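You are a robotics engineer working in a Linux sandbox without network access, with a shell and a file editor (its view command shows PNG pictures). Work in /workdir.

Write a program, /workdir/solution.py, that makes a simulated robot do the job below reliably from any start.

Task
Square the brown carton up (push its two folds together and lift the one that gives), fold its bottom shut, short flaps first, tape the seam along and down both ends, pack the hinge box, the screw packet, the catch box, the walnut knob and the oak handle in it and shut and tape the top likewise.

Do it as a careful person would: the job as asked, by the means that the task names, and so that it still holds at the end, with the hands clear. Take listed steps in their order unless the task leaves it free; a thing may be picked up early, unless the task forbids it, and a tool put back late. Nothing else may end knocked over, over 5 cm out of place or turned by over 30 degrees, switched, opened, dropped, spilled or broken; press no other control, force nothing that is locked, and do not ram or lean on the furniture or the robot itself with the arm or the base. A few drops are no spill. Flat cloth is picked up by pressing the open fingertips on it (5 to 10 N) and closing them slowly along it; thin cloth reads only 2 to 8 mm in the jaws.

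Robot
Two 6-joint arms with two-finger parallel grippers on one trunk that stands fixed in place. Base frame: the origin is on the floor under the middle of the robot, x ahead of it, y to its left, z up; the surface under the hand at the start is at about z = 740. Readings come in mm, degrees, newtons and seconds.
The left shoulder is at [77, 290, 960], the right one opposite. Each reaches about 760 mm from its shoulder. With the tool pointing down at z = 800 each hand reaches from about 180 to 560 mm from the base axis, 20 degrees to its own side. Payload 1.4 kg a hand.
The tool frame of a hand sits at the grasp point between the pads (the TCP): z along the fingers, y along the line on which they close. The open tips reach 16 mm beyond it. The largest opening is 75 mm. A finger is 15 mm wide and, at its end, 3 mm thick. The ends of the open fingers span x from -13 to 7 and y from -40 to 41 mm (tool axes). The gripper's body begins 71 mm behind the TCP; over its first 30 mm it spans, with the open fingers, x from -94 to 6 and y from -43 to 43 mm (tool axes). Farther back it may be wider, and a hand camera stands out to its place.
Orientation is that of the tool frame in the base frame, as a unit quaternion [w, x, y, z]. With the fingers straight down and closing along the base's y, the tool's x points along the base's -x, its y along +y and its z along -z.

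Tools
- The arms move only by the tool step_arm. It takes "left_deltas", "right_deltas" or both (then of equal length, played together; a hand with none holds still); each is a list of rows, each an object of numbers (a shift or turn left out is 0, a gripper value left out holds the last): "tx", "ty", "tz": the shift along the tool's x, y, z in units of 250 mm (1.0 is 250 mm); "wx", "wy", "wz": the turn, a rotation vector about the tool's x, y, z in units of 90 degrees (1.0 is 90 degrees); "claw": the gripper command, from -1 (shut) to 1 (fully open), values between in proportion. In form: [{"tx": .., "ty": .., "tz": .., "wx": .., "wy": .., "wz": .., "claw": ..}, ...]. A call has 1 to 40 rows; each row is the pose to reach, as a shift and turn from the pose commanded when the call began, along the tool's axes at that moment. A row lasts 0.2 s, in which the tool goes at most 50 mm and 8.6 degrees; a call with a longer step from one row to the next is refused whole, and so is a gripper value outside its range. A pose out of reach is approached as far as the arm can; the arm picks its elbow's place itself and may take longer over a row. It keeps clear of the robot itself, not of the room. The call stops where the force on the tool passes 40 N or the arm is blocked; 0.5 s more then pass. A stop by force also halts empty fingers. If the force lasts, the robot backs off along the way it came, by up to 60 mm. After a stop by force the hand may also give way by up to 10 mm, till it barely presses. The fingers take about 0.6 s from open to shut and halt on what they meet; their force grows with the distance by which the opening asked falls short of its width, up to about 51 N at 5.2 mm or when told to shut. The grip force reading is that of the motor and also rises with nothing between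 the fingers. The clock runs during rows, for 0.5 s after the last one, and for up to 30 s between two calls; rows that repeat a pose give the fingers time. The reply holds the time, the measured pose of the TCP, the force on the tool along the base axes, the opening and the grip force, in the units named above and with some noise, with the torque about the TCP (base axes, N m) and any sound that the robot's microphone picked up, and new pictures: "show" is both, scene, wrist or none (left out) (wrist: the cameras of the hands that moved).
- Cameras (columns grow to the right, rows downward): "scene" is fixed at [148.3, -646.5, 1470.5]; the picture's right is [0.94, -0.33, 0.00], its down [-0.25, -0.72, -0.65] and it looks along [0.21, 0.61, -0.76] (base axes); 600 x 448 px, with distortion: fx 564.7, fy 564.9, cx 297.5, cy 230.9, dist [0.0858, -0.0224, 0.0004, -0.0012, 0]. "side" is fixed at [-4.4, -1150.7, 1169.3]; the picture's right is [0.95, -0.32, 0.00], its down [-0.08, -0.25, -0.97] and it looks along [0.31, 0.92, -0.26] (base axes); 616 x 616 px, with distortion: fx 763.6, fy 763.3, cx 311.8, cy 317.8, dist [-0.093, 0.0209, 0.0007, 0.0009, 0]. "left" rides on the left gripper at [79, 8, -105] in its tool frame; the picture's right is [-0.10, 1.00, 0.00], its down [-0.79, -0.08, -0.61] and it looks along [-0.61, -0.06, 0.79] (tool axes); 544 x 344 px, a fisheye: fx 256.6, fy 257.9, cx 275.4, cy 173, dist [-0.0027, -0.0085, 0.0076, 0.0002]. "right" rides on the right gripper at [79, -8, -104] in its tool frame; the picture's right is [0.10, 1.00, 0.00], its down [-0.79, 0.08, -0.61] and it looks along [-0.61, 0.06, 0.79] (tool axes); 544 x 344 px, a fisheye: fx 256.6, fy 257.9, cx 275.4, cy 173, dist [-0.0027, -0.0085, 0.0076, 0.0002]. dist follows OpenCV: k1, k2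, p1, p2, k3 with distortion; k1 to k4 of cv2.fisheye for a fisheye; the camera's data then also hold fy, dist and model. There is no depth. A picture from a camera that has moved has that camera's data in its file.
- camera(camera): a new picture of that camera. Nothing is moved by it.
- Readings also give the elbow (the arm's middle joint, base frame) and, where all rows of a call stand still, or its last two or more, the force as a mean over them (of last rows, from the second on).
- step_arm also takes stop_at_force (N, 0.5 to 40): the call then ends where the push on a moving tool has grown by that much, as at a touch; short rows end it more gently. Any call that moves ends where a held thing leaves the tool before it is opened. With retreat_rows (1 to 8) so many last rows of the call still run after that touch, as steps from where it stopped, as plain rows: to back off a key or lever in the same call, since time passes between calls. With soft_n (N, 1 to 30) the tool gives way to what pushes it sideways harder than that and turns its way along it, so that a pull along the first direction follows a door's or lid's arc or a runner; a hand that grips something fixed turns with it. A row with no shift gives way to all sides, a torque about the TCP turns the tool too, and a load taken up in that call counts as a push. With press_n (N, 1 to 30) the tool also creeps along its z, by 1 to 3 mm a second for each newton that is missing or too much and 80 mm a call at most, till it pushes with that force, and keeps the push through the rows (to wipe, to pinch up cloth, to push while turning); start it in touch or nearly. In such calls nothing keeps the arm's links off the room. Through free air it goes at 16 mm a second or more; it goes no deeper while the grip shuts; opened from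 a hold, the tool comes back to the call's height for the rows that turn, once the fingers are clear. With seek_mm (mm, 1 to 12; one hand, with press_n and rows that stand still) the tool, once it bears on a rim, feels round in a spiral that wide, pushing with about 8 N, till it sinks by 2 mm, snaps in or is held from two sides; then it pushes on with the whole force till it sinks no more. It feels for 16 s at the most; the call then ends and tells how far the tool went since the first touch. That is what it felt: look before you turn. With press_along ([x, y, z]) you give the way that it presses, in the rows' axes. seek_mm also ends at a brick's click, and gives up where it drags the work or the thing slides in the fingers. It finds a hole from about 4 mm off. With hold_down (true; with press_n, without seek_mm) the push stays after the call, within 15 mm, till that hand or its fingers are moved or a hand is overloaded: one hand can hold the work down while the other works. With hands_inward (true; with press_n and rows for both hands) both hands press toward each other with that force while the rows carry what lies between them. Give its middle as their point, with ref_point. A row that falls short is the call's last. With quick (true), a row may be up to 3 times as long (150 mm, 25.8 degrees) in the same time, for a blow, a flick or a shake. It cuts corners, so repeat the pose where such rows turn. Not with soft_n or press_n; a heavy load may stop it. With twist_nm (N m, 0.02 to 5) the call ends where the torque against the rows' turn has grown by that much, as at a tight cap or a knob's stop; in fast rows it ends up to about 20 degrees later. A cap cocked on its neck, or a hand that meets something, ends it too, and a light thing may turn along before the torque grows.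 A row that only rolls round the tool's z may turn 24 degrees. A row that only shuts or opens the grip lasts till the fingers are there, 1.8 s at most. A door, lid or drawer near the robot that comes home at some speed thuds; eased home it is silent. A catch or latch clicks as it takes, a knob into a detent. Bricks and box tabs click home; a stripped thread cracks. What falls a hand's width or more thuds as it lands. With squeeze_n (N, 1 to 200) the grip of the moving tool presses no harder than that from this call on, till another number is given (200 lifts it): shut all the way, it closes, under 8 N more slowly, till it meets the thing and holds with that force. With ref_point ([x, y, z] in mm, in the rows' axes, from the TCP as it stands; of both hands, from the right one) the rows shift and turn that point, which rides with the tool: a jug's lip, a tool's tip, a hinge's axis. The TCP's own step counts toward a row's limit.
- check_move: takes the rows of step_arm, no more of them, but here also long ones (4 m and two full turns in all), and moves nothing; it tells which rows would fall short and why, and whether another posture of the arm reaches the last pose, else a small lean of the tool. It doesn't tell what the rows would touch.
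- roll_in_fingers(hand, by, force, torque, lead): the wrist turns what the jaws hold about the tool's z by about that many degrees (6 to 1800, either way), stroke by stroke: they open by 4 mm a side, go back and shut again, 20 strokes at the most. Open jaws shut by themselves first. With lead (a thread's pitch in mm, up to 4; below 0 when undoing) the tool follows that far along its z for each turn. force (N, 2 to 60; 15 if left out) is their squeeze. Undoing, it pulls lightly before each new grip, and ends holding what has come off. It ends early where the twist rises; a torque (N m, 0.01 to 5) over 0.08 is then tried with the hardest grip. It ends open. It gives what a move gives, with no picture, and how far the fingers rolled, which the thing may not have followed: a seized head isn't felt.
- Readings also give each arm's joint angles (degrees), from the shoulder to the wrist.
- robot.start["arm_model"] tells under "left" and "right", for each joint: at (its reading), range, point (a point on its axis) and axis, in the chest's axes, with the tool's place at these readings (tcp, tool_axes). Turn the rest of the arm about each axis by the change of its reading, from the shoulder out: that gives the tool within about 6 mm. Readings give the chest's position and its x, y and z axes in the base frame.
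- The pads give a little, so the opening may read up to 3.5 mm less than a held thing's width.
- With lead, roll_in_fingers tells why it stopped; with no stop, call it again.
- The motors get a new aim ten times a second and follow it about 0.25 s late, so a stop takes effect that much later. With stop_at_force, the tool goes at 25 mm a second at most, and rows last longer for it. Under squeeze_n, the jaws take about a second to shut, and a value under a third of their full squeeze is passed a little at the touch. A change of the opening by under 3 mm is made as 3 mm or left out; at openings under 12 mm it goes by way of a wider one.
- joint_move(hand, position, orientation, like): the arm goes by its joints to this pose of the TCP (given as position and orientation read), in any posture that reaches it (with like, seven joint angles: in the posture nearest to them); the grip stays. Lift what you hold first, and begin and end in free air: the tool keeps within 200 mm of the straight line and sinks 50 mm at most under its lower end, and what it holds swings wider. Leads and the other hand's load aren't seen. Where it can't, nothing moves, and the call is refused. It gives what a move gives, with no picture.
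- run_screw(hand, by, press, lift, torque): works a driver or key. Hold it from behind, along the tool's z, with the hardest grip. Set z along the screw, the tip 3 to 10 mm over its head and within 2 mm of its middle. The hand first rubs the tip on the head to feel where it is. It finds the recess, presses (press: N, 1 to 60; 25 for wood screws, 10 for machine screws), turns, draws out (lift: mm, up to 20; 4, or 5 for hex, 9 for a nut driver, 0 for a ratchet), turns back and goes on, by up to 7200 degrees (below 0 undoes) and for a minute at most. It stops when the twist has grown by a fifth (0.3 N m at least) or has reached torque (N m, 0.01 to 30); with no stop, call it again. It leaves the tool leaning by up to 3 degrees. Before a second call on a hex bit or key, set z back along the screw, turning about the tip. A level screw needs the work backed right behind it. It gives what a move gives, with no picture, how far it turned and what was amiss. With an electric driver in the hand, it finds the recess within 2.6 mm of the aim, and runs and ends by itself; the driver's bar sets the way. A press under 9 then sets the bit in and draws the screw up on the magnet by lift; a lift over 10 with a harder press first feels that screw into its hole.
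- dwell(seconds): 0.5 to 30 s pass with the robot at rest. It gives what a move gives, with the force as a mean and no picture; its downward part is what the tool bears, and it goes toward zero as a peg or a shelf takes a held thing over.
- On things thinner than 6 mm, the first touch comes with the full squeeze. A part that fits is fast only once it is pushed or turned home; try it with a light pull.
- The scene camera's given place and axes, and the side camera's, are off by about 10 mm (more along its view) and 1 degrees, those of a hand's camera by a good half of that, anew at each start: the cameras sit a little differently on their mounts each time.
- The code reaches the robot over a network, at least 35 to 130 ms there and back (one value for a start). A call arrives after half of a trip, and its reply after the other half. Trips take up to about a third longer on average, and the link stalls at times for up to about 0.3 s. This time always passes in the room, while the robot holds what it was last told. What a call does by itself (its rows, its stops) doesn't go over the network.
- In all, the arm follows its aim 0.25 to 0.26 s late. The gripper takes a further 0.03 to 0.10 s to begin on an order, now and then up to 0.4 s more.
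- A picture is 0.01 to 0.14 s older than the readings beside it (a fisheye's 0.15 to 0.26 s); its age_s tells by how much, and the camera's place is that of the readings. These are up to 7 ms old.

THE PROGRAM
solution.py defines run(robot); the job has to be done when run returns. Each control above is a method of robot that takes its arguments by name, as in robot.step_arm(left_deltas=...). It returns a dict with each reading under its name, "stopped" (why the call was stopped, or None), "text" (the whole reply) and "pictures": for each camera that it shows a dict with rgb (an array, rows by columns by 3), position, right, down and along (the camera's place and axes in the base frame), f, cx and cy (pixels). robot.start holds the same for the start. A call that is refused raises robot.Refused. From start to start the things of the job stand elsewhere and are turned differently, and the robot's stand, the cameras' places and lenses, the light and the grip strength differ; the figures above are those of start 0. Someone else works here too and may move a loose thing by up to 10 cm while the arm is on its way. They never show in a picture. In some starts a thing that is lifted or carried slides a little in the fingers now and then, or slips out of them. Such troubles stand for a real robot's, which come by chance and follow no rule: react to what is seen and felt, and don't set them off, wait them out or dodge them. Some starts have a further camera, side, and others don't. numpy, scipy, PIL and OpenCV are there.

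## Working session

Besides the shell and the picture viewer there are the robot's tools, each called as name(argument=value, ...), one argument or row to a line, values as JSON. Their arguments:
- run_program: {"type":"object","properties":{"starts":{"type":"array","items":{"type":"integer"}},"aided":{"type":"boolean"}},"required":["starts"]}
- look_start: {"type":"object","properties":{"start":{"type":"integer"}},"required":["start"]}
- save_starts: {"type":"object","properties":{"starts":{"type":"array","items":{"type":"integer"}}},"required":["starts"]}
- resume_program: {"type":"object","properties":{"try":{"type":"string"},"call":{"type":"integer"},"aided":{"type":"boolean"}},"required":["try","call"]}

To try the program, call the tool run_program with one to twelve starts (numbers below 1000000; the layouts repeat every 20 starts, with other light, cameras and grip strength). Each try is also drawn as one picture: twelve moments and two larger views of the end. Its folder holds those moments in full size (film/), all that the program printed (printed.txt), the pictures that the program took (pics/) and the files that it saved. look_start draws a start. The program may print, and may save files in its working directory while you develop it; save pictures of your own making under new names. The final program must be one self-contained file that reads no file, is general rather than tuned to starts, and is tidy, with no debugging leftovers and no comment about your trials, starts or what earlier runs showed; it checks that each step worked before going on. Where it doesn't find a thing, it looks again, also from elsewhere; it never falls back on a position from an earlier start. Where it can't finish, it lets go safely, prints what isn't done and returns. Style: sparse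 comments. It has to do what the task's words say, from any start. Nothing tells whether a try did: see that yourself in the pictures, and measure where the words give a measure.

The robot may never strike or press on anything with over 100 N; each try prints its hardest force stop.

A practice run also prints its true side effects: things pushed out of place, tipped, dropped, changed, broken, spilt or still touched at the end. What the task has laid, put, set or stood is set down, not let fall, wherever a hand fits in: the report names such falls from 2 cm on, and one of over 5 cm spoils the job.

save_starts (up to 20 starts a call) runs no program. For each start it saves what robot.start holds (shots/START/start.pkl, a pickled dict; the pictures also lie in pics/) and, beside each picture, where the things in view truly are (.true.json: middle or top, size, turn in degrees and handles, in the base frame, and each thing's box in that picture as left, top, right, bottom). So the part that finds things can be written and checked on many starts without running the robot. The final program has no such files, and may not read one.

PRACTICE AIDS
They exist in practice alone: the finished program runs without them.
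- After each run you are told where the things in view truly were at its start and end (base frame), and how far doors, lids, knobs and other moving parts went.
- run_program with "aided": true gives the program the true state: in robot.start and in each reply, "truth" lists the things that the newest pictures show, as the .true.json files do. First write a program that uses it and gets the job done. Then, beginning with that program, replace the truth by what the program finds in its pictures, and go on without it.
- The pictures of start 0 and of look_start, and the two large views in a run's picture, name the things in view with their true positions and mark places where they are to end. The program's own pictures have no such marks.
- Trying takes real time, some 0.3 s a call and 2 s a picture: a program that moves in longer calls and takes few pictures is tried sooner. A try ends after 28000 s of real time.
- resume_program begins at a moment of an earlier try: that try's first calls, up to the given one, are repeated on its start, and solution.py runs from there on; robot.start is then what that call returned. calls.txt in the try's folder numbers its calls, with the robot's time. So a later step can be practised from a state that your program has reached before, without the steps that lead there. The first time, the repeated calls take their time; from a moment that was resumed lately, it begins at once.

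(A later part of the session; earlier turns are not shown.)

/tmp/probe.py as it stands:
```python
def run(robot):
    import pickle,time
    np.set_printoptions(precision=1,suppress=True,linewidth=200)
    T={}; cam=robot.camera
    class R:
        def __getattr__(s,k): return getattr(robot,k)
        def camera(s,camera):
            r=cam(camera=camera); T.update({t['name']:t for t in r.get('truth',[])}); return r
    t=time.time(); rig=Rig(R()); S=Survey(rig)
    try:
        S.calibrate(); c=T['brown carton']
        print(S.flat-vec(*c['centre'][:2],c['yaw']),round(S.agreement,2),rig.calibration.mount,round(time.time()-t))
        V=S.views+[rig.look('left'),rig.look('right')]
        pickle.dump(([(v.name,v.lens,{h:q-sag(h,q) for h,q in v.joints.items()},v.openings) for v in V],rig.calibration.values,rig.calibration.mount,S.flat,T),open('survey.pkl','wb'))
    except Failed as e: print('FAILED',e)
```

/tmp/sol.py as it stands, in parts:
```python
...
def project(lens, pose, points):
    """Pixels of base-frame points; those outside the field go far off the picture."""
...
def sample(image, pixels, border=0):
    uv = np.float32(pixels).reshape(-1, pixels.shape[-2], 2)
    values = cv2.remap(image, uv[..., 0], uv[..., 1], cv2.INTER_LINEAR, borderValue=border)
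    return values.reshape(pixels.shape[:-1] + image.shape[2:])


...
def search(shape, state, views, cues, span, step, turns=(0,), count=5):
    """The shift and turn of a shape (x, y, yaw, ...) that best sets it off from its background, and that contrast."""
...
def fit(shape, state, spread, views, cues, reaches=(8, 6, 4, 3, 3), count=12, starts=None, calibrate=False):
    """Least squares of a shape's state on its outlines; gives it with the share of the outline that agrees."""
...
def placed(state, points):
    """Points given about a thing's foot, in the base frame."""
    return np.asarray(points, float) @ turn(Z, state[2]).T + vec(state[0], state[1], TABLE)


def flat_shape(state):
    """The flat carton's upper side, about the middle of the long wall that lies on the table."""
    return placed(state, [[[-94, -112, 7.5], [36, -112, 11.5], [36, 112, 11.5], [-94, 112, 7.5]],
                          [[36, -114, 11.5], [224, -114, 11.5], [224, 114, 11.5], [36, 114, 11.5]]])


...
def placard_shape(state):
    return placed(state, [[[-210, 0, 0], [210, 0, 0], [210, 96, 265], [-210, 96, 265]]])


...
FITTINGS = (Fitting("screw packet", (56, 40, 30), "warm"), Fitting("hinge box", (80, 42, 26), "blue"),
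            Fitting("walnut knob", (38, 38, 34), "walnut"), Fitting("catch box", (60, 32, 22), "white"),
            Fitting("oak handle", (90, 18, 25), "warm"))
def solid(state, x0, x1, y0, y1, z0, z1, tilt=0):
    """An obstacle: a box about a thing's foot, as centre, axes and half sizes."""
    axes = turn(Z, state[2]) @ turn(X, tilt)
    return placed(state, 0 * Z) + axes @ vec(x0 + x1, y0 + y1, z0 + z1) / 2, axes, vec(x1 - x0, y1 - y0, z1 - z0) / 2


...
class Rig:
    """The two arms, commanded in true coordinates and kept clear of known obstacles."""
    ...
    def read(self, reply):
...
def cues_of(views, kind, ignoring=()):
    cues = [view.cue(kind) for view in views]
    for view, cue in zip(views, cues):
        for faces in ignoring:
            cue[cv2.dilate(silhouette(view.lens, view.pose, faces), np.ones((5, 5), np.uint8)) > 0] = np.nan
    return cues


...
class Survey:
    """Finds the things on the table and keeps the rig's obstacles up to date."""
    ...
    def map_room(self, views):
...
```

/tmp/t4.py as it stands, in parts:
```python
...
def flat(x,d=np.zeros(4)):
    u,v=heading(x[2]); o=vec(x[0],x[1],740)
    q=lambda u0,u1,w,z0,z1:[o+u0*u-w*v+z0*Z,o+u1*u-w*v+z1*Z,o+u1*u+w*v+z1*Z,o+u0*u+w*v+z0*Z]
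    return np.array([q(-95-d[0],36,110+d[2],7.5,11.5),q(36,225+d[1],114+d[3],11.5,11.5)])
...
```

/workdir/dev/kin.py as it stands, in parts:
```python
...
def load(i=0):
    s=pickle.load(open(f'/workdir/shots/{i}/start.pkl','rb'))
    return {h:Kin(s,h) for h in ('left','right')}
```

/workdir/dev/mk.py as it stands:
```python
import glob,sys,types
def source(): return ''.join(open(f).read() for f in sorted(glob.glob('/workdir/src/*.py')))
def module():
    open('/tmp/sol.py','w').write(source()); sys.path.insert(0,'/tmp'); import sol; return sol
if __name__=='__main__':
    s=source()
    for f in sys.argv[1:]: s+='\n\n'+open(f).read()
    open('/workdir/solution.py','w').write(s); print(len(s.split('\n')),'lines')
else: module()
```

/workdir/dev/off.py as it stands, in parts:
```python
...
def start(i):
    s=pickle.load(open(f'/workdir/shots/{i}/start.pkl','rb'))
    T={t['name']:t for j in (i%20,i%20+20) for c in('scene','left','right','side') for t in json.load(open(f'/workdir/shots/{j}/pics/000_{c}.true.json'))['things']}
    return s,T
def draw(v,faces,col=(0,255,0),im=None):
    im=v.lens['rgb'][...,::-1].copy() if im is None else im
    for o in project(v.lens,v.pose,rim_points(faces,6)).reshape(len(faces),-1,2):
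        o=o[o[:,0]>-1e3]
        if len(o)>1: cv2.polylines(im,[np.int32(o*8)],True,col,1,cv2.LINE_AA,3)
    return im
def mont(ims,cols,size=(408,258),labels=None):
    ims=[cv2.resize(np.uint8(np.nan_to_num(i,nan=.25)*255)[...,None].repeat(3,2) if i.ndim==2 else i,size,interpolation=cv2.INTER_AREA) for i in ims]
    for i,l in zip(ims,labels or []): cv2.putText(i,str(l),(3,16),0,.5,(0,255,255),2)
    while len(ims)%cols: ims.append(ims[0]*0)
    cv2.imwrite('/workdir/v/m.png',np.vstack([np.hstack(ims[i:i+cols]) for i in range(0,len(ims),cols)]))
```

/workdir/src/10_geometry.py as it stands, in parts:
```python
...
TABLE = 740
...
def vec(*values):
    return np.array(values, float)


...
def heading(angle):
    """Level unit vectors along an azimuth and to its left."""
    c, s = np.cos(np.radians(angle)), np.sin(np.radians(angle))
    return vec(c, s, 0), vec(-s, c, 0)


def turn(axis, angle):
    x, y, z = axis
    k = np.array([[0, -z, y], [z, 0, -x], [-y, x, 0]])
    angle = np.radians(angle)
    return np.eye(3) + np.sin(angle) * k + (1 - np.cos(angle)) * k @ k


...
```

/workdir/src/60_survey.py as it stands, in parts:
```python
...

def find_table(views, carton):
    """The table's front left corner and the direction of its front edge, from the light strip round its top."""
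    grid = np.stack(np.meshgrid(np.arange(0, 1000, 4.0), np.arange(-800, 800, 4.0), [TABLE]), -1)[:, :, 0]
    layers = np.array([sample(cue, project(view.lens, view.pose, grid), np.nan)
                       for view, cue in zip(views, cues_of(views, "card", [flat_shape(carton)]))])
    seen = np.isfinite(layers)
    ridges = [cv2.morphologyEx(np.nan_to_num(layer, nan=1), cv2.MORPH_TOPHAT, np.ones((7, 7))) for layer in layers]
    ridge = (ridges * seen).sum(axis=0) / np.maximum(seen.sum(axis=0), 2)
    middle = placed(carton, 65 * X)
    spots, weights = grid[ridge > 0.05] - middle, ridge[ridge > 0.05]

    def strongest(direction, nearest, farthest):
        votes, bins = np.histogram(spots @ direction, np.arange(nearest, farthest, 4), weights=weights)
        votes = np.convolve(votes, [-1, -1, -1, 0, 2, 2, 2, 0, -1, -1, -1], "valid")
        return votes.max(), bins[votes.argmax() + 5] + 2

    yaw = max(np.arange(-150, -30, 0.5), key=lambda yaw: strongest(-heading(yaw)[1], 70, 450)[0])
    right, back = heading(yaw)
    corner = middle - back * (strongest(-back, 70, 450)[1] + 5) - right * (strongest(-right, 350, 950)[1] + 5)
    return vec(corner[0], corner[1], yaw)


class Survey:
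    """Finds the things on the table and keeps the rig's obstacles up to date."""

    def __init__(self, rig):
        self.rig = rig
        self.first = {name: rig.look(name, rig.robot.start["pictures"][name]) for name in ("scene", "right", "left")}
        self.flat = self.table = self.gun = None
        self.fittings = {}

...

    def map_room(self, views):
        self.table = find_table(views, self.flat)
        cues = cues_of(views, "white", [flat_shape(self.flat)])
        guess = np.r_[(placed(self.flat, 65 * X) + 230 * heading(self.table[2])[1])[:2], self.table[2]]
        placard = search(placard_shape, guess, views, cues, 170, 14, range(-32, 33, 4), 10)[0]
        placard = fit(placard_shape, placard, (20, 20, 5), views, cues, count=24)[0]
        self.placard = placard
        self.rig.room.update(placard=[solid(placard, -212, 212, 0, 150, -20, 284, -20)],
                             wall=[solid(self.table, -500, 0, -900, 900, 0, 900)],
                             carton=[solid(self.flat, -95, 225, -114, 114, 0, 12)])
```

```bash
cd /workdir && cat dev/lib.py; cat shots/1/pics/000_scene.true.json | head -c 3500; ls runs | tail -5; ls runs/060*
```

```text
import numpy as np, pickle, json, os, cv2, sys
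from scipy.spatial.transform import Rotation as Rot, Slerp
from kin import *
np.set_printoptions(precision=1,suppress=True,linewidth=200)
A=lambda *a: np.array(a,float)
X,Y,Z=np.eye(3)
def q2R(q): return Rot.from_quat([q[1],q[2],q[3],q[0]]).as_matrix()
def R2q(R): x,y,z,w=Rot.from_matrix(R).as_quat(); return [float(w),float(x),float(y),float(z)]
def rot(ax,deg): ax=np.array(ax,float); return Rot.from_rotvec(ax/np.linalg.norm(ax)*np.radians(deg)).as_matrix()
DOWN=frame([0,0,-1],[-1,0,0])
def down(yaw): return rot(Z,yaw)@DOWN
HANDS=('left','right')
class Abort(Exception): pass
class Bot:
    def __init__(s,robot,resume=None):
        s.robot=robot; s.r=dict(robot.start); s.n=0; s.T={}
        s.kin=load(0); s.mem={}
        if resume:
            st=pickle.load(open(f'/workdir/runs/{resume[0]}/state/{resume[1]}.pkl','rb'))
            s.cmd=st['cmd']; s.n=st['n']; s.T=st['T']; s.mem=st['mem']; s.r=st['r']
        else:
            s.cmd={h:s.pose(h) for h in HANDS}
        s.upd(robot.start,False)
    def upd(s,r,count=True):
        for k,v in r.items():
            if k!='pictures': s.r[k]=v
        if 'truth' in r:
            s.fresh={t['name'].replace('brown carton ','') for t in r['truth']}
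            for t in r['truth']: s.T[t['name'].replace('brown carton ','')]=t
        if count: s.n+=1
        return r
    def save(s,label=''):
        os.makedirs('state',exist_ok=True)
        pickle.dump(dict(cmd=s.cmd,n=s.n,T=s.T,mem=s.mem,r=s.r),open(f'state/{s.n}.pkl','wb'))
        if label: print('## call',s.n,label)
    def pose(s,h): return np.array(s.r[h+'_position'],float),q2R(s.r[h+'_orientation'])
    def force(s,h): return np.array(s.r[h+'_wrist_force'])
    def q(s,h): return np.array(s.r[h+'_joint angles'])[[0,1,3,4,5,6]]
    def rep(s,h):
        p,R=s.pose(h); cp,cR=s.cmd[h]
        return f"{h[0]} p{p} e{p-cp} er{np.degrees(Rot.from_matrix(R@cR.T).as_rotvec())} F{s.force(h)} o{s.r[h+'_opening']} g{s.r[h+'_finger_force']} q{s.q(h).round().astype(int)}"
    def jm(s,h,p,R,like=None,v=True):
        kw={} if like is None else dict(like=like)
        r=s.upd(s.robot.joint_move(hand=h,position=[float(x) for x in p],orientation=R2q(R),**kw))
        s.cmd[h]=(np.array(p,float),R)
        if v: print(s.n,'jm',s.rep(h),r['stopped'] or '')
        s.save(); return r
    def go(s,left=None,right=None,step=30,rstep=7,hold=1,v=True,ok=False,**kw):
        """left/right: (p,R[,claw]) or lists of them, of equal length"""
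        W={h:(w if isinstance(w,list) else [w]) for h,w in zip(HANDS,(left,right)) if w is not None}
        n=max(len(w) for w in W.values())
        seq={h:[] for h in W}; cur={h:s.cmd[h] for h in W}
        for i in range(n):
            tg={}
            for h,w in W.items():
                t=w[min(i,len(w)-1)]
                tg[h]=(cur[h][0] if t[0] is None else np.array(t[0],float),cur[h][1] if t[1] is None else t[1],t[2] if len(t)>2 else None)
            k=int(np.ceil(max(1,*[max(np.linalg.norm(tg[h][0]-cur[h][0])/step,np.degrees(Rot.from_matrix(tg[h][1]@cur[h][1].T).magnitude())/rstep) for h in W])-1e-6))
            for h in W:
                rv=Rot.from_matrix(tg[h][1]@cur[h][1].T).as_rotvec()
                for j in range(1,k+1):
                    seq[h].append((cur[h][0]+(tg[h][0]-cur[h][0])*j/k,Rot.from_rotvec(rv*j/k).as_matrix()@cur[h][1],tg[h][2]))
                cur[h]=tg[h][:2]
        for h in W: seq[h]+=[seq[h][-1]]*hold
        N=len(next(iter(seq.values())))
        for h in W:
            m,qs=feas(s,h,seq[h],s.q(h))
            if m<3.5:
                print('INFEASIBLE',h,m,[ (i,q) for i,q in enumerate(qs) if margin(s.kin[h],q)<4.5][:1],qs[-1],seq[h][-1][0]); raise Abort()
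        for a in range(0,N,40):
            args={}
            for h in W:
                p0,R0=s.cmd[h]; rows=[]
                for p,R,c in seq[h][a:a+40]:
                    t=R0.T@(p-p0)/250; w=Rot.from_matrix(R0.T@R).as_rotvec()/(np.pi/2)
                    row=dict(zip(('tx','ty','tz','wx','wy','wz'),map(float,np.r_[t,w])))
                    if c is not None: row['claw']=float(np.clip(c/37.5-1,-1,1))
                    rows.append(row)
                args[h+'_deltas']=rows
            r=s.upd(s.robot.step_arm(**args,**kw))
            extra=[l for l in r['text'].split('\n') if not l.startswith(('stops so far','clock','left_','right_','chest','left joints allow','right joints allow'))]
            for h in W: s.cmd[h]=seq[h][min(a+40,N)-1][:2]
            if v or extra:
                print(s.n,'go',' | '.join(s.rep(h) for h in W),' ; '.join(extra))
            bad=r['stopped'] or any('short' in l for l in extra)
            if bad or 'press_n' in kw or 'soft_n' in kw:
                for h in W: s.cmd[h]=s.pose(h)
            s.save()
            if bad and not kw.get('stop_at_force') and not ok: raise Abort()
            if bad: break
        return r
    def grip(s,h,w,n=3,**kw): return s.go(**{h:(None,None,w)},hold=n,**kw)
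    def cam(s,c,name=None):
        r=s.upd(s.robot.camera(camera=c)); s.save()
        return r['pictures'][c]
    def dwell(s,t):
        r=s.upd(s.robot.dwell(seconds=t)); s.save(); return r
    def carton(s):
        c=s.T.get('brown carton',{})
        o=f"   C {c.get('centre')} yaw{c.get('yaw')} tilt{c.get('tilt')}{'' if 'brown carton' in s.fresh else '(old)'} "
        for k,t in sorted(s.T.items(),key=lambda kv:kv[0].split()[::-1]):
            if 'now' in t: o+=''.join(w[0] for w in k.split())+f"={t['now']:.0f}{'' if k in s.fresh else '?'} "
        return o
def lean(az,tilt,roll=0):
    """tool z leans by tilt from straight down toward azimuth az; at roll 0 tool x points back (camera underneath)"""
    return rot(Z,az)@rot(Y,-tilt)@DOWN@rot(Z,roll)
def tcp(tip,R): return np.array(tip,float)-16*R[:,2]
KP=A(320,380,330,13.5,13.5,11)
def loaded(b,h,tip,R,F,claw=None):
    """command that puts the tip at `tip` while it pushes with F"""
    k=b.kin[h]; q,e=k.ik(tcp(tip,R),R,b.q(h))
    if e>2: print('IK!',h,round(e,1),q)
    p,RR,P,Ax=k.fk(q,True)
    tau=np.cross(Ax,(np.array(tip)-P)/1000)@np.array(F,float)
    p2,R2=k.fk(q+np.degrees(tau/KP))
    return (p2+tcp(tip,R)-p,R2@RR.T@R,claw)
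def tipof(b,h):
    p,R=b.pose(h); return p+16*R[:,2]
def margin(k,q): return float(min((q-k.rng[:,0]).min(),(k.rng[:,1]-q).min()))
def feas(b,h,poses,q0=None):
    k=b.kin[h] if hasattr(b,'kin') else b[h]; q=q0 if q0 is not None else k.at; m=99; out=[]
    for w in poses:
        q,e=k.ik(w[0],w[1],q); out.append(q.round().astype(int))
        m=min(m,margin(k,q) if e<1 else -e)
    return round(m,1),out

def guard(f):
    def run(robot):
        try: f(robot)
        except Abort: print('ABORT')
    return run

RG=lean(0,38,0); PG=A(-62,-17.5,-4)
def gunM(e,az=180):
    t=rot(Z,az)@X; e=np.radians(e)
    x=-np.cos(e)*t-np.sin(e)*Z; y=-np.sin(e)*t+np.cos(e)*Z
    return np.column_stack([x,y,np.cross(x,y)])
def gunpose(b,c,e,az=180,F=(0,0,0),h='right'):
    """command that puts the roller centre at c, pushing with F, gun weight compensated"""
    M=gunM(e,az); p=np.array(c)+M@(PG-A(138,-50,0)); R=M@RG
    k=b.kin[h]; q,er=k.ik(p,R,b.q(h))
    if er>2: print('IK!',h,round(er,1),q)
    p1,R1,P,Ax=k.fk(q,True); cg=np.array(c)+M@(A(20,0,0)-A(138,-50,0))
    tau=np.cross(Ax,(np.array(c)-P)/1000)@np.array(F,float)+np.cross(Ax,(cg-P)/1000)@A(0,0,4.5)
    p2,R2=k.fk(q+np.degrees(tau/KP))
    return (p2+p-p1,R2@R1.T@R)
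def roller(b,h='right'):
    p,R=b.pose(h); M=R@RG.T; return p-M@(PG-A(138,-50,0))
def stiffness(b,h,tip):
    p,RR,P,Ax=b.kin[h].fk(b.q(h),True)
    J=np.cross(Ax,(np.array(tip)-P)/1000).T
    return np.linalg.inv(J@np.diag(1/KP)@J.T)/1000
class Push:
    """tip target with a feed-forward force that is corrected from the readings"""
    def __init__(s,b,h,tip,R,F=(0,0,0),claw=None,press=None,cap=14):
        s.b,s.h,s.tip,s.R,s.F,s.claw,s.press,s.cap=b,h,np.array(tip,float),R,np.array(F,float),claw,press,cap
    def cmd(s): return loaded(s.b,s.h,s.tip,s.R,s.F,s.claw)
    def learn(s,gain=0.8):
        e=s.tip-tipof(s.b,s.h); K=stiffness(s.b,s.h,s.tip); s.e=e.copy()
        if s.press is not None:
            n=s.press; s.tip-=n*(e@n); e=e-n*(e@n)
            d=K@e; d-=n*(d@n)
        else: d=K@e
        s.F=s.F+gain*d
        if s.press is None: s.F*=min(1,s.cap/np.linalg.norm(s.F))
        else:
            t=s.F-n*(s.F@n); s.F-=t*(1-min(1,s.cap/(np.linalg.norm(t)+1e-9)))
def both(b,*ps,**kw):
    b.go(**{p.h:p.cmd() for p in ps},step=kw.pop('step',10),rstep=4,v=0,hold=0,**kw)
    for p in ps: p.learn()
def jpath(b,h,goal,n=8,q0=None):
    k=b.kin[h]; qa,_=k.ik(*b.cmd[h],b.q(h)); qb,e=k.ik(goal[0],goal[1],qa if q0 is None else q0)
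    if e>1: print('IK! jpath',e,qb)
    ws=[k.fk(qa+(qb-qa)*i/n) for i in range(1,n)]
    return ws+[goal]
def check(b,**W):
    args={}
    for h,ws in W.items():
        p0,R0=b.cmd[h]; rows=[]
        for w in ws:
            t=R0.T@(w[0]-p0)/250; v=Rot.from_matrix(R0.T@w[1]).as_rotvec()/(np.pi/2)
            rows.append(dict(zip(('tx','ty','tz','wx','wy','wz'),map(float,np.r_[t,v]))))
        args[h+'_deltas']=rows
    r=b.robot.check_move(**args); b.n+=1
    return r['text'] if isinstance(r,dict) else r
{"time_s": 0.0, "things": [{"name": "brown carton", "centre": [423.0, -116.0, 742.0], "size": [190.0, 96.0, 4.0], "yaw": -93.0, "tilt": 0, "foot_top_z": [740.0, 743.0]}, {"name": "hinge box", "centre": [612.0, 183.0, 761.0], "size": [80.0, 42.0, 26.0], "yaw": -51.0, "tilt": 0, "foot_top_z": [748.0, 774.0], "box": [292, 190, 326, 215]}, {"name": "brown carton inside", "top": [381.0, -114.0, 808.0], "size": [178.0, 118.0], "yaw": -93.0}, {"name": "screw packet", "centre": [549.0, 113.0, 763.0], "size": [56.0, 40.0, 30.0], "yaw": -40.0, "tilt": 0, "foot_top_z": [748.0, 778.0], "box": [281, 213, 308, 234]}, {"name": "catch box", "centre": [477.0, 187.0, 759.0], "size": [60.0, 32.0, 22.0], "yaw": -47.0, "tilt": 0, "foot_top_z": [748.0, 770.0]}, {"name": "walnut knob", "centre": [535.0, 262.0, 765.0], "size": [38.0, 38.0, 34.0], "yaw": -135.0, "tilt": 0, "foot_top_z": [748.0, 782.0]}, {"name": "oak handle", "centre": [441.0, 288.0, 760.0], "size": [90.0, 18.0, 25.0], "yaw": -129.0, "tilt": 0, "foot_top_z": [748.0, 773.0], "box": [224, 182, 244, 209]}, {"name": "brown carton front bottom flap", "centre": [342.0, -112.0, 742.0], "handles": [[318.0, -80.0, 742.0]], "moves": "turns", "axis": [0.05, 1.0, 0.0], "pivot": [375.0, -113.0, 742.0], "now": 0.0, "shut_open": [90.0, 0.0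], "box": [216, 286, 257, 349]}, {"name": "brown carton left bottom flap", "centre": [347.0, -82.0, 748.0], "handles": [[321.0, -101.0, 749.0]], "moves": "turns", "axis": [-0.05, -1.0, 0.03], "pivot": [380.0, -83.0, 748.0], "now": 0.0, "shut_open": [90.0, 0.0], "box": [217, 279, 260, 324]}, {"name": "brown carton back bottom flap", "centre": [335.0, -241.0, 750.0], "handles": [[309.0, -271.0, 750.0]], "moves": "turns", "axis": [-0.05, -1.0, 0.0], "pivot": [369.0, -243.0, 750.0], "now": 0.0, "shut_open": [90.0, 0.0], "box": [228, 318, 284, 399]}, {"name": "brown carton left wall", "centre": [424.0, -86.0, 748.0], "moves": "turns", "axis": [-1.0, 0.05, 0.0], "pivot": [421.0, -150.0, 748.0], "now": 2.0, "shut_open": [90.0, 0.0], "box": [245, 269, 301, 317]}, {"name": "brown carton back wall", "centre": [417.0, -245.0, 750.0], "moves": "turns", "axis": [-1.0, 0.05, 0.0], "pivot": [412.0, -340.0, 748.0], "now": 178.0, "shut_open": [90.0, 0.0], "box": [257, 307, 334, 391]}, {"name": "brown carton right bottom flap", "centre": [338.0, -272.0, 744.0], "handles": [[314.0, -250.0, 743.0]], "moves": "turns", "axis": [0.05, 1.0, -0.03], "pivot": [371.0, -273.0, 744.0], "now": -0.0, "shut_open": [90.0, 0.0], "box": [251, 390, 284, 400]}, {"name": "brown carton right wall", "centre": [415.0, -276.0, 744.0], "moves": "turns", "axis": [-1.0, 0.05, 0.0], "pivot": [418.0, -210.0, 743.0], "now": 2.0, "shut_open": [90.0, 0.0], "box": [286, 378, 332, 392]}, {"name": "brown carton left top flap", "centre": [502.0, -89.0, 748.0], "handles": [[526.0, -90.0, 748.0]], "moves": "turns", "axis": [0.05, 1.0, -0.03], "pivot": [469.0, -88.0, 748.0], "now": 0.0, "shut_open": [90.0, 0.0], "box": [284, 264, 329, 307]}, {"name": "brown carton front top flap", "centre": [504.0, -120.0, 742.0], "handles": [[529.0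, -121.0, 742.0]], "moves": "turns", "axis": [-0.05, -1.0, 0.0], "pivot": [471.0, -118.0, 742.0], "now": 0.0, "shut_open": [90.0, 0.0], "box": [303, 265, 331, 308]}]}062_start2
062_start21
062_start5
062_start8
063_start8
calls.txt
film
film.png
pics
printed.txt
solution.py
state
```

```bash
cd /workdir && cat > /tmp/t1.py <<'E'
import sys; sys.path.insert(0,'/workdir/dev')
from off import *
class Rb: pass
ims=[]
for i in map(int,sys.argv[1:]):
    s,T=start(i); r=Rb(); r.start=s
    rig=Rig(r); S=Survey(rig); views=list(S.first.values())
    cues = cues_of(views, "card")
    guess, contrast = search(flat_shape, (380, -120, -90), views[:2], cues[:2], 300, 20, range(-90, 90, 8))
    starts = [search(flat_shape, guess, [view], [cue], 70, 7, range(-12, 13, 3), 8)[0] for view, cue in zip(views, cues)]
    S.flat = fit(flat_shape, guess, (50, 50, 20), views, cues, (12, 12, 10, 8, 6, 4, 3), 24, starts, True)[0]
    S.map_room(views); print(i,S.flat,S.table,S.placard)
    v=views[0]; im=draw(v,placed(S.table,[[[0,0,0],[1200,0,0],[1200,600,0],[0,600,0]]])); draw(v,placard_shape(S.placard),(0,0,255),im); ims.append(im)
mont(ims,3,(450,336),sys.argv[1:])
E
python3 /tmp/t1.py 0 20 24 4 7 1
```

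```text
0 [ 328.1 -123.1  -78.8] [  8.7 124.9 -55.5] [ 572.9 -139.   -81.7]
20 [ 322.4 -120.   -79.4] [ 10.1 130.3 -56.5] [ 563.8 -138.7  -79.8]
24 [ 347.5 -204.   -96.7] [ 453.  108. -121.] [ 592.7 -219.9  -86.9]
4 [ 355.3 -198.9  -97.9] [123.4 420.2 -88.5] [ 598.5 -219.7  -85.5]
7 [ 342.1 -196.1 -150.8] [ 523.8  356.6 -130. ] [ 468.4 -374.1 -132.3]
1 [ 415.6 -117.6  -91.6] [174.8 408.6 -87.5] [ 649.2 -243.3  -84.6]
```

View /workdir/v/m.png

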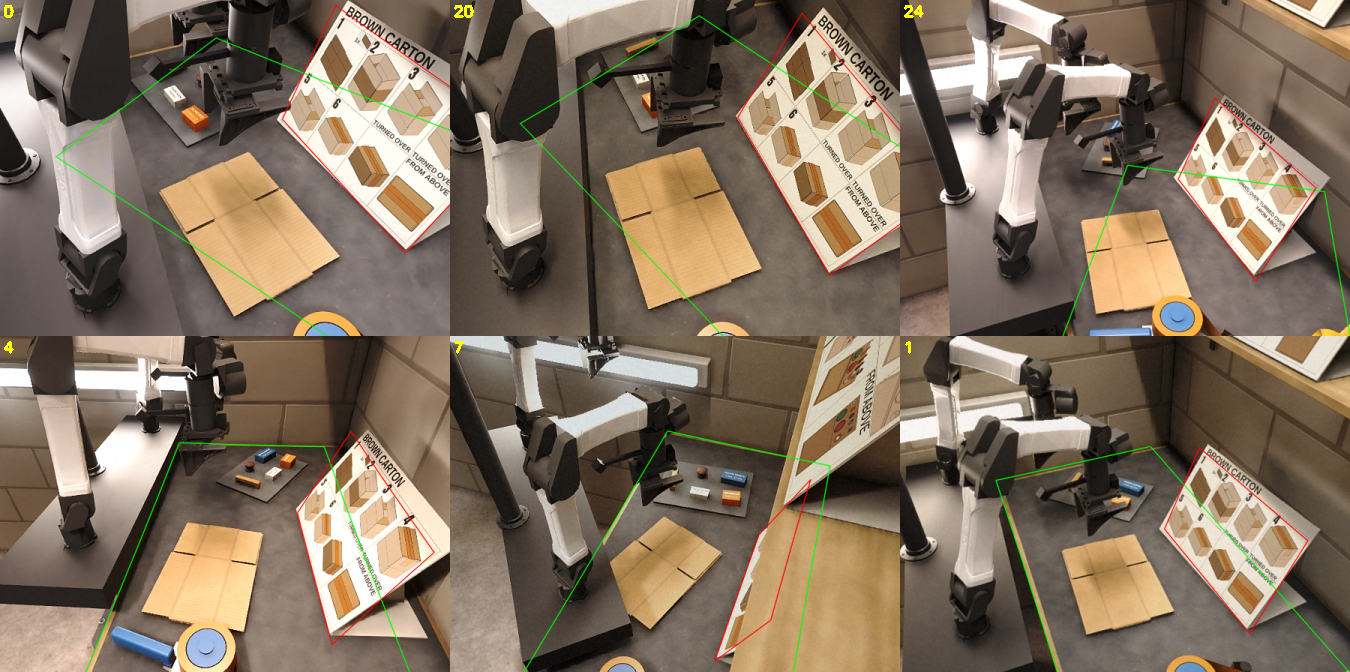

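```bash
cd /workdir && cat > /tmp/t2.py <<'E'
import sys; sys.path.insert(0,'/workdir/dev')
from off import *
class Rb: pass
out={}
for i in range(40):
    s,T=start(i); r=Rb(); r.start=s
    rig=Rig(r); S=Survey(rig); views=list(S.first.values())
    cues = cues_of(views, "card")
    guess, contrast = search(flat_shape, (380, -120, -90), views[:2], cues[:2], 300, 20, range(-90, 90, 8))
    starts = [search(flat_shape, guess, [view], [cue], 70, 7, range(-12, 13, 3), 8)[0] for view, cue in zip(views, cues)]
    S.flat = fit(flat_shape, guess, (50, 50, 20), views, cues, (12, 12, 10, 8, 6, 4, 3), 24, starts, True)[0]
    S.map_room(views); out[i]=(S.flat,S.table,S.placard,rig.calibration.values,T)
pickle.dump(out,open('/tmp/first.pkl','wb'))
for j in range(20):
  for i in (j,j+20):
    f,t,p,_,T=out[i]; M=turn(Z,t[2])[:2,:2]; loc=lambda q:(vec(*q[:2])-t[:2])@M
    it=[loc(T[F.name]['centre']) for F in FITTINGS if F.name in T]
    print(i,t.round(),'plac',loc(p).round(),round(p[2]-t[2]),'cart',loc(placed(f,65*X)).round(),round(f[2]-t[2]),'items',len(it),np.min(it,0).round() if it else '',np.max(it,0).round() if it else '')
E
time python3 /tmp/t2.py
```

```text
0 [  9. 125. -56.] plac [537. 316.] -26 cart [445.  97.] -23 items 5 [ 19. 261.] [218. 390.]
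20 [ 10. 130. -56.] plac [530. 313.] -23 cart [441.  97.] -23 items 5 [ 16. 260.] [215. 388.]
1 [175. 409. -88.] plac [672. 446.] 3 cart [601. 213.] -4 items 5 [132. 261.] [312. 427.]
21 [178. 400. -88.] plac [662. 439.] 5 cart [593. 213.] -4 items 5 [121. 259.] [300. 426.]
2 [232. 442. -90.] plac [607. 479.] 0 cart [625. 177.] 14 items 5 [111. 189.] [311. 304.]
22 [230. 433. -90.] plac [595. 475.] -2 cart [617. 177.] 13 items 5 [104. 189.] [304. 305.]
3 [217. 474. -91.] plac [654. 399.] 0 cart [653. 185.] 0 items 5 [157. 131.] [343. 286.]
23 [218. 488. -92.] plac [660. 396.] 0 cart [665. 185.] 0 items 5 [169. 133.] [356. 287.]
4 [123. 420. -88.] plac [652. 458.] 3 cart [689. 205.] -9 items 5 [124. 299.] [312. 448.]
24 [ 453.  108. -121.] plac [209. 289.] 34 cart [381.  97.] 24 items 5 [-194.  -71.] [ 5. 27.]
5 [ 94. 469. -82.] plac [569. 461.] 4 cart [685. 241.] 4 items 5 [130. 147.] [306. 317.]
25 [104. 466. -84.] plac [561. 462.] 4 cart [677. 241.] 5 items 5 [121. 142.] [299. 310.]
6 [216. 444. -86.] plac [623. 444.] 5 cart [681. 221.] 28 items 5 [197. 134.] [386. 289.]
26 [211. 441. -86.] plac [592. 451.] 7 cart [677. 225.] 29 items 5 [196. 140.] [384. 294.]
7 [ 524.  357. -130.] plac [595. 427.] -2 cart [601. 193.] -21 items 5 [194. 137.] [293. 340.]
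27 [ 524.  348. -130.] plac [578. 426.] -4 cart [593. 189.] -21 items 5 [187. 132.] [286. 334.]
8 [250. 446. -92.] plac [618. 462.] -4 cart [681. 233.] 2 items 5 [145. 276.] [272. 475.]
28 [255. 451. -93.] plac [610. 461.] -4 cart [677. 233.] 2 items 5 [148. 273.] [274. 473.]
9 [110. 521. -83.] plac [624. 367.] 0 cart [653. 169.] 19 items 5 [186. 247.] [303. 448.]
29 [122. 506. -84.] plac [612. 369.] 0 cart [641. 169.] 19 items 5 [168. 238.] [284. 439.]
10 [321. 436. -98.] plac [692. 377.] 8 cart [665. 133.] -14 items 5 [199. 127.] [335. 323.]
30 [304. 434. -97.] plac [685. 377.] 8 cart [661. 133.] -14 items 5 [196. 142.] [332. 338.]
11 [200. 409. -88.] plac [692. 354.] 7 cart [593. 193.] 10 items 5 [126. 201.] [312. 359.]
31 [197. 417. -88.] plac [675. 358.] 7 cart [593. 197.] 10 items 5 [132. 205.] [317. 364.]
12 [122. 432. -84.] plac [686. 419.] 0 cart [653. 173.] -22 items 5 [175. 288.] [303. 487.]
32 [132. 437. -84.] plac [671. 421.] 0 cart [653. 173.] -22 items 5 [173. 282.] [300. 481.]
13 [301. 451. -94.] plac [645. 343.] 3 cart [701. 193.] -10 items 5 [181. 203.] [301. 407.]
33 [303. 447. -94.] plac [649. 348.] 3 cart [701. 197.] -10 items 5 [177. 201.] [296. 405.]
14 [246. 418. -92.] plac [655. 373.] -1 cart [677. 205.] 19 items 5 [108. 236.] [306. 367.]
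34 [268. 434. -94.] plac [655. 378.] -1 cart [677. 205.] 20 items 5 [118. 221.] [317. 350.]
15 [232. 463. -92.] plac [536. 446.] 4 cart [641. 189.] 14 items 5 [218. 117.] [327. 316.]
35 [233. 458. -92.] plac [537. 444.] 3 cart [645. 189.] 15 items 5 [213. 116.] [323. 315.]
16 [ 84. 438. -83.] plac [620. 446.] 0 cart [573. 129.] -7 items 5 [206. 171.] [323. 372.]
36 [ 80. 433. -82.] plac [629. 453.] -1 cart [569. 133.] -8 items 5 [203. 174.] [321. 374.]
17 [307. 420. -97.] plac [623. 411.] -5 cart [621. 177.] -3 items 5 [106. 312.] [313. 425.]
37 [291. 420. -96.] plac [628. 408.] -4 cart [617. 177.] -3 items 5 [107. 326.] [313. 438.]
18 [230. 437. -86.] plac [658. 398.] 0 cart [661. 185.] 0 items 5 [167. 195.] [291. 396.]
38 [245. 445. -86.] plac [655. 398.] 0 cart [661. 185.] 1 items 5 [173. 181.] [296. 382.]
19 [183. 440. -94.] plac [678. 435.] 2 cart [657. 233.] 10 items 5 [158. 204.] [356. 311.]
39 [184. 442. -94.] plac [660. 431.] 1 cart [657. 229.] 11 items 5 [158. 206.] [356. 312.]
real	0m17.217s
user	0m17.379s
sys	0m0.092s
```

```bash
cd /workdir && python3 - <<'E'
p='src/60_survey.py'; s=open(p).read()
a=s.index('def find_table'); b=s.index('class Survey')
s=s[:a]+'''def find_wall(views, carton, placard, nearest):
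    """A point of the wall along the table's left end and the table's direction, from the light strip round its top."""
    grid = np.stack(np.meshgrid(np.arange(0, 1000, 4.0), np.arange(-800, 800, 4.0), [TABLE]), -1)[:, :, 0]
    cues = cues_of(views, "card", [flat_shape(carton), placard_shape(placard)])
    layers = np.array([sample(cue, project(view.lens, view.pose, grid), np.nan) for view, cue in zip(views, cues)])
    seen = np.isfinite(layers)
    ridges = [cv2.morphologyEx(np.nan_to_num(layer, nan=1), cv2.MORPH_TOPHAT, np.ones((7, 7))) for layer in layers]
    ridge = (ridges * seen).sum(axis=0) / np.maximum(seen.sum(axis=0), 2)
    middle = placed(carton, 65 * X)
    spots, weights = grid[ridge > 0.05] - middle, np.minimum(ridge[ridge > 0.05], 0.25)

    def strongest(direction, nearest, farthest):
        votes, bins = np.histogram(spots @ direction, np.arange(nearest - 20, farthest, 4), weights=weights)
        votes = np.convolve(votes, [-1, -1, -1, 0, 2, 2, 2, 0, -1, -1, -1], "valid")
        return votes.max(), bins[votes.argmax() + 5] + 7

    yaw = max(placard[2] + np.arange(-11, 11, 0.5), key=lambda yaw: strongest(-heading(yaw)[1], 90, 450)[0]
              + strongest(-heading(yaw)[0], nearest, 850)[0])
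    votes, distance = strongest(-heading(yaw)[0], nearest, 850)
    DEBUG.append((round(votes), distance))
    return np.r_[(middle - heading(yaw)[0] * (distance if votes > 8 else nearest))[:2], yaw]
DEBUG=[]


'''+s[b:]
a=s.index('    def map_room')
s=s[:a]+'''    def map_room(self, views):
        cues = cues_of(views, "white", [flat_shape(self.flat)])
        guess = np.r_[placed(self.flat, vec(65, 230, 0))[:2], self.flat[2]]
        placard = search(placard_shape, guess, views[:5], cues[:5], 210, 14, range(-40, 41, 4), 10)[0]
        self.placard = fit(placard_shape, placard, (20, 20, 5), views, cues, count=24)[0]
        self.wall = find_wall(views, self.flat, self.placard, 520)
        self.rig.room.update(placard=[solid(self.placard, -212, 212, 0, 150, -20, 284, -20)],
                             wall=[solid(self.wall, -500, 0, -900, 900, 0, 900)],
                             carton=[solid(self.flat, -95, 225, -114, 114, 0, 12)])
'''
s=s.replace("self.flat = self.table = self.gun = None","self.flat = self.placard = self.wall = self.gun = None")
open(p,'w').write(s)
E
cat > /tmp/t2.py <<'E'
import sys; sys.path.insert(0,'/workdir/dev')
from off import *
class Rb: pass
old=pickle.load(open('/tmp/first.pkl','rb'))
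for j in range(20):
  o=''
  for i in (j,j+20):
    s,T=start(i); r=Rb(); r.start=s
    rig=Rig(r); S=Survey(rig); views=list(S.first.values())
    S.flat,t,p,rig.calibration.values,_=old[i]
    S.map_room(views)
    o+=f"{i} {DEBUG[-1][0]} d{(S.wall[:2]-t[:2])@heading(t[2])[0][:2]:.0f} yaw{S.wall[2]-t[2]:.1f} pl{(S.placard-p).round()} | "
  print(o)
E
time python3 /tmp/t2.py
```

```text
0 118 d-128 yaw-28.3 pl[ 0. -4.  1.] | 20 123 d-128 yaw-28.4 pl[-1.  0.  0.] | 
1 116 d2 yaw-0.3 pl[-6. -2.  2.] | 21 168 d-2 yaw0.2 pl[ 0. -0.  0.] | 
2 75 d-2 yaw0.1 pl[ -1. -11.  -0.] | 22 166 d2 yaw-0.6 pl[  3. 160.   0.] | 
3 222 d-2 yaw-0.5 pl[ 0.  3. -0.] | 23 209 d2 yaw0.3 pl[0. 0. 0.] | 
4 84 d2 yaw-0.2 pl[ 1. -4. -0.] | 24 134 d-223 yaw30.8 pl[-1. -5.  2.] | 
5 152 d2 yaw-0.0 pl[ 0. -4. -0.] | 25 159 d-2 yaw-0.4 pl[ 0.  0. -0.] | 
6 195 d-2 yaw0.0 pl[ 2. 21.  1.] | 26 136 d-2 yaw0.4 pl[ 2. -9.  1.] | 
7 74 d-2 yaw0.4 pl[1. 2. 0.] | 27 72 d-2 yaw-0.0 pl[ 2. -6.  2.] | 
8 85 d2 yaw-0.3 pl[ 0.  2. -1.] | 28 205 d2 yaw0.4 pl[-1. -0.  0.] | 
9 172 d-6 yaw-0.6 pl[ 0. -3.  0.] | 29 128 d2 yaw-0.4 pl[ 3.  5. -1.] | 
10 119 d2 yaw1.0 pl[ 0.  1. -0.] | 30 129 d2 yaw0.5 pl[ 2.  1. -1.] | 
11 117 d-2 yaw-0.2 pl[-2. 11. -0.] | 31 123 d2 yaw-0.5 pl[-1.  1.  0.] | 
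12 130 d-2 yaw-1.0 pl[-0.  1.  0.] | 32 182 d-2 yaw-1.1 pl[-0. -1.  0.] | 
13 109 d2 yaw-0.2 pl[ 1. -0. -0.] | 33 164 d-2 yaw-0.4 pl[-3. -6.  2.] | 
14 121 d-2 yaw0.1 pl[44. 39.  2.] | 34 121 d-2 yaw-0.3 pl[-1. -1.  0.] | 
15 103 d-2 yaw-0.5 pl[-1.  0. -1.] | 35 121 d2 yaw-0.2 pl[ 3. -0.  3.] | 
16 106 d2 yaw0.1 pl[ 0. -5.  0.] | 36 97 d2 yaw0.2 pl[-6. 48. -1.] | 
17 120 d-2 yaw0.8 pl[-1. -1.  0.] | 37 99 d-2 yaw0.7 pl[ 0.  3. -0.] | 
18 179 d2 yaw-0.3 pl[ 0.  0. -0.] | 38 124 d2 yaw-0.1 pl[-0.  1.  0.] | 
19 133 d2 yaw0.3 pl[ 0. 13.  0.] | 39 179 d-2 yaw-0.3 pl[ 2. -2. -1.] | 
real	0m10.167s
user	0m10.285s
sys	0m0.144s
```

```bash
cd /workdir && python3 - <<'E'
p='src/60_survey.py'; s=open(p).read()
s=s.replace("    DEBUG.append((round(votes), distance))\n","").replace("DEBUG=[]\n","").replace("votes > 8","votes > 35")
s=s.replace("views[:5], cues[:5], 210","views[:7], cues[:7], 210")
open(p,'w').write(s)
E
python3 dev/mk.py /tmp/probe.py
```

```text
856 lines
```

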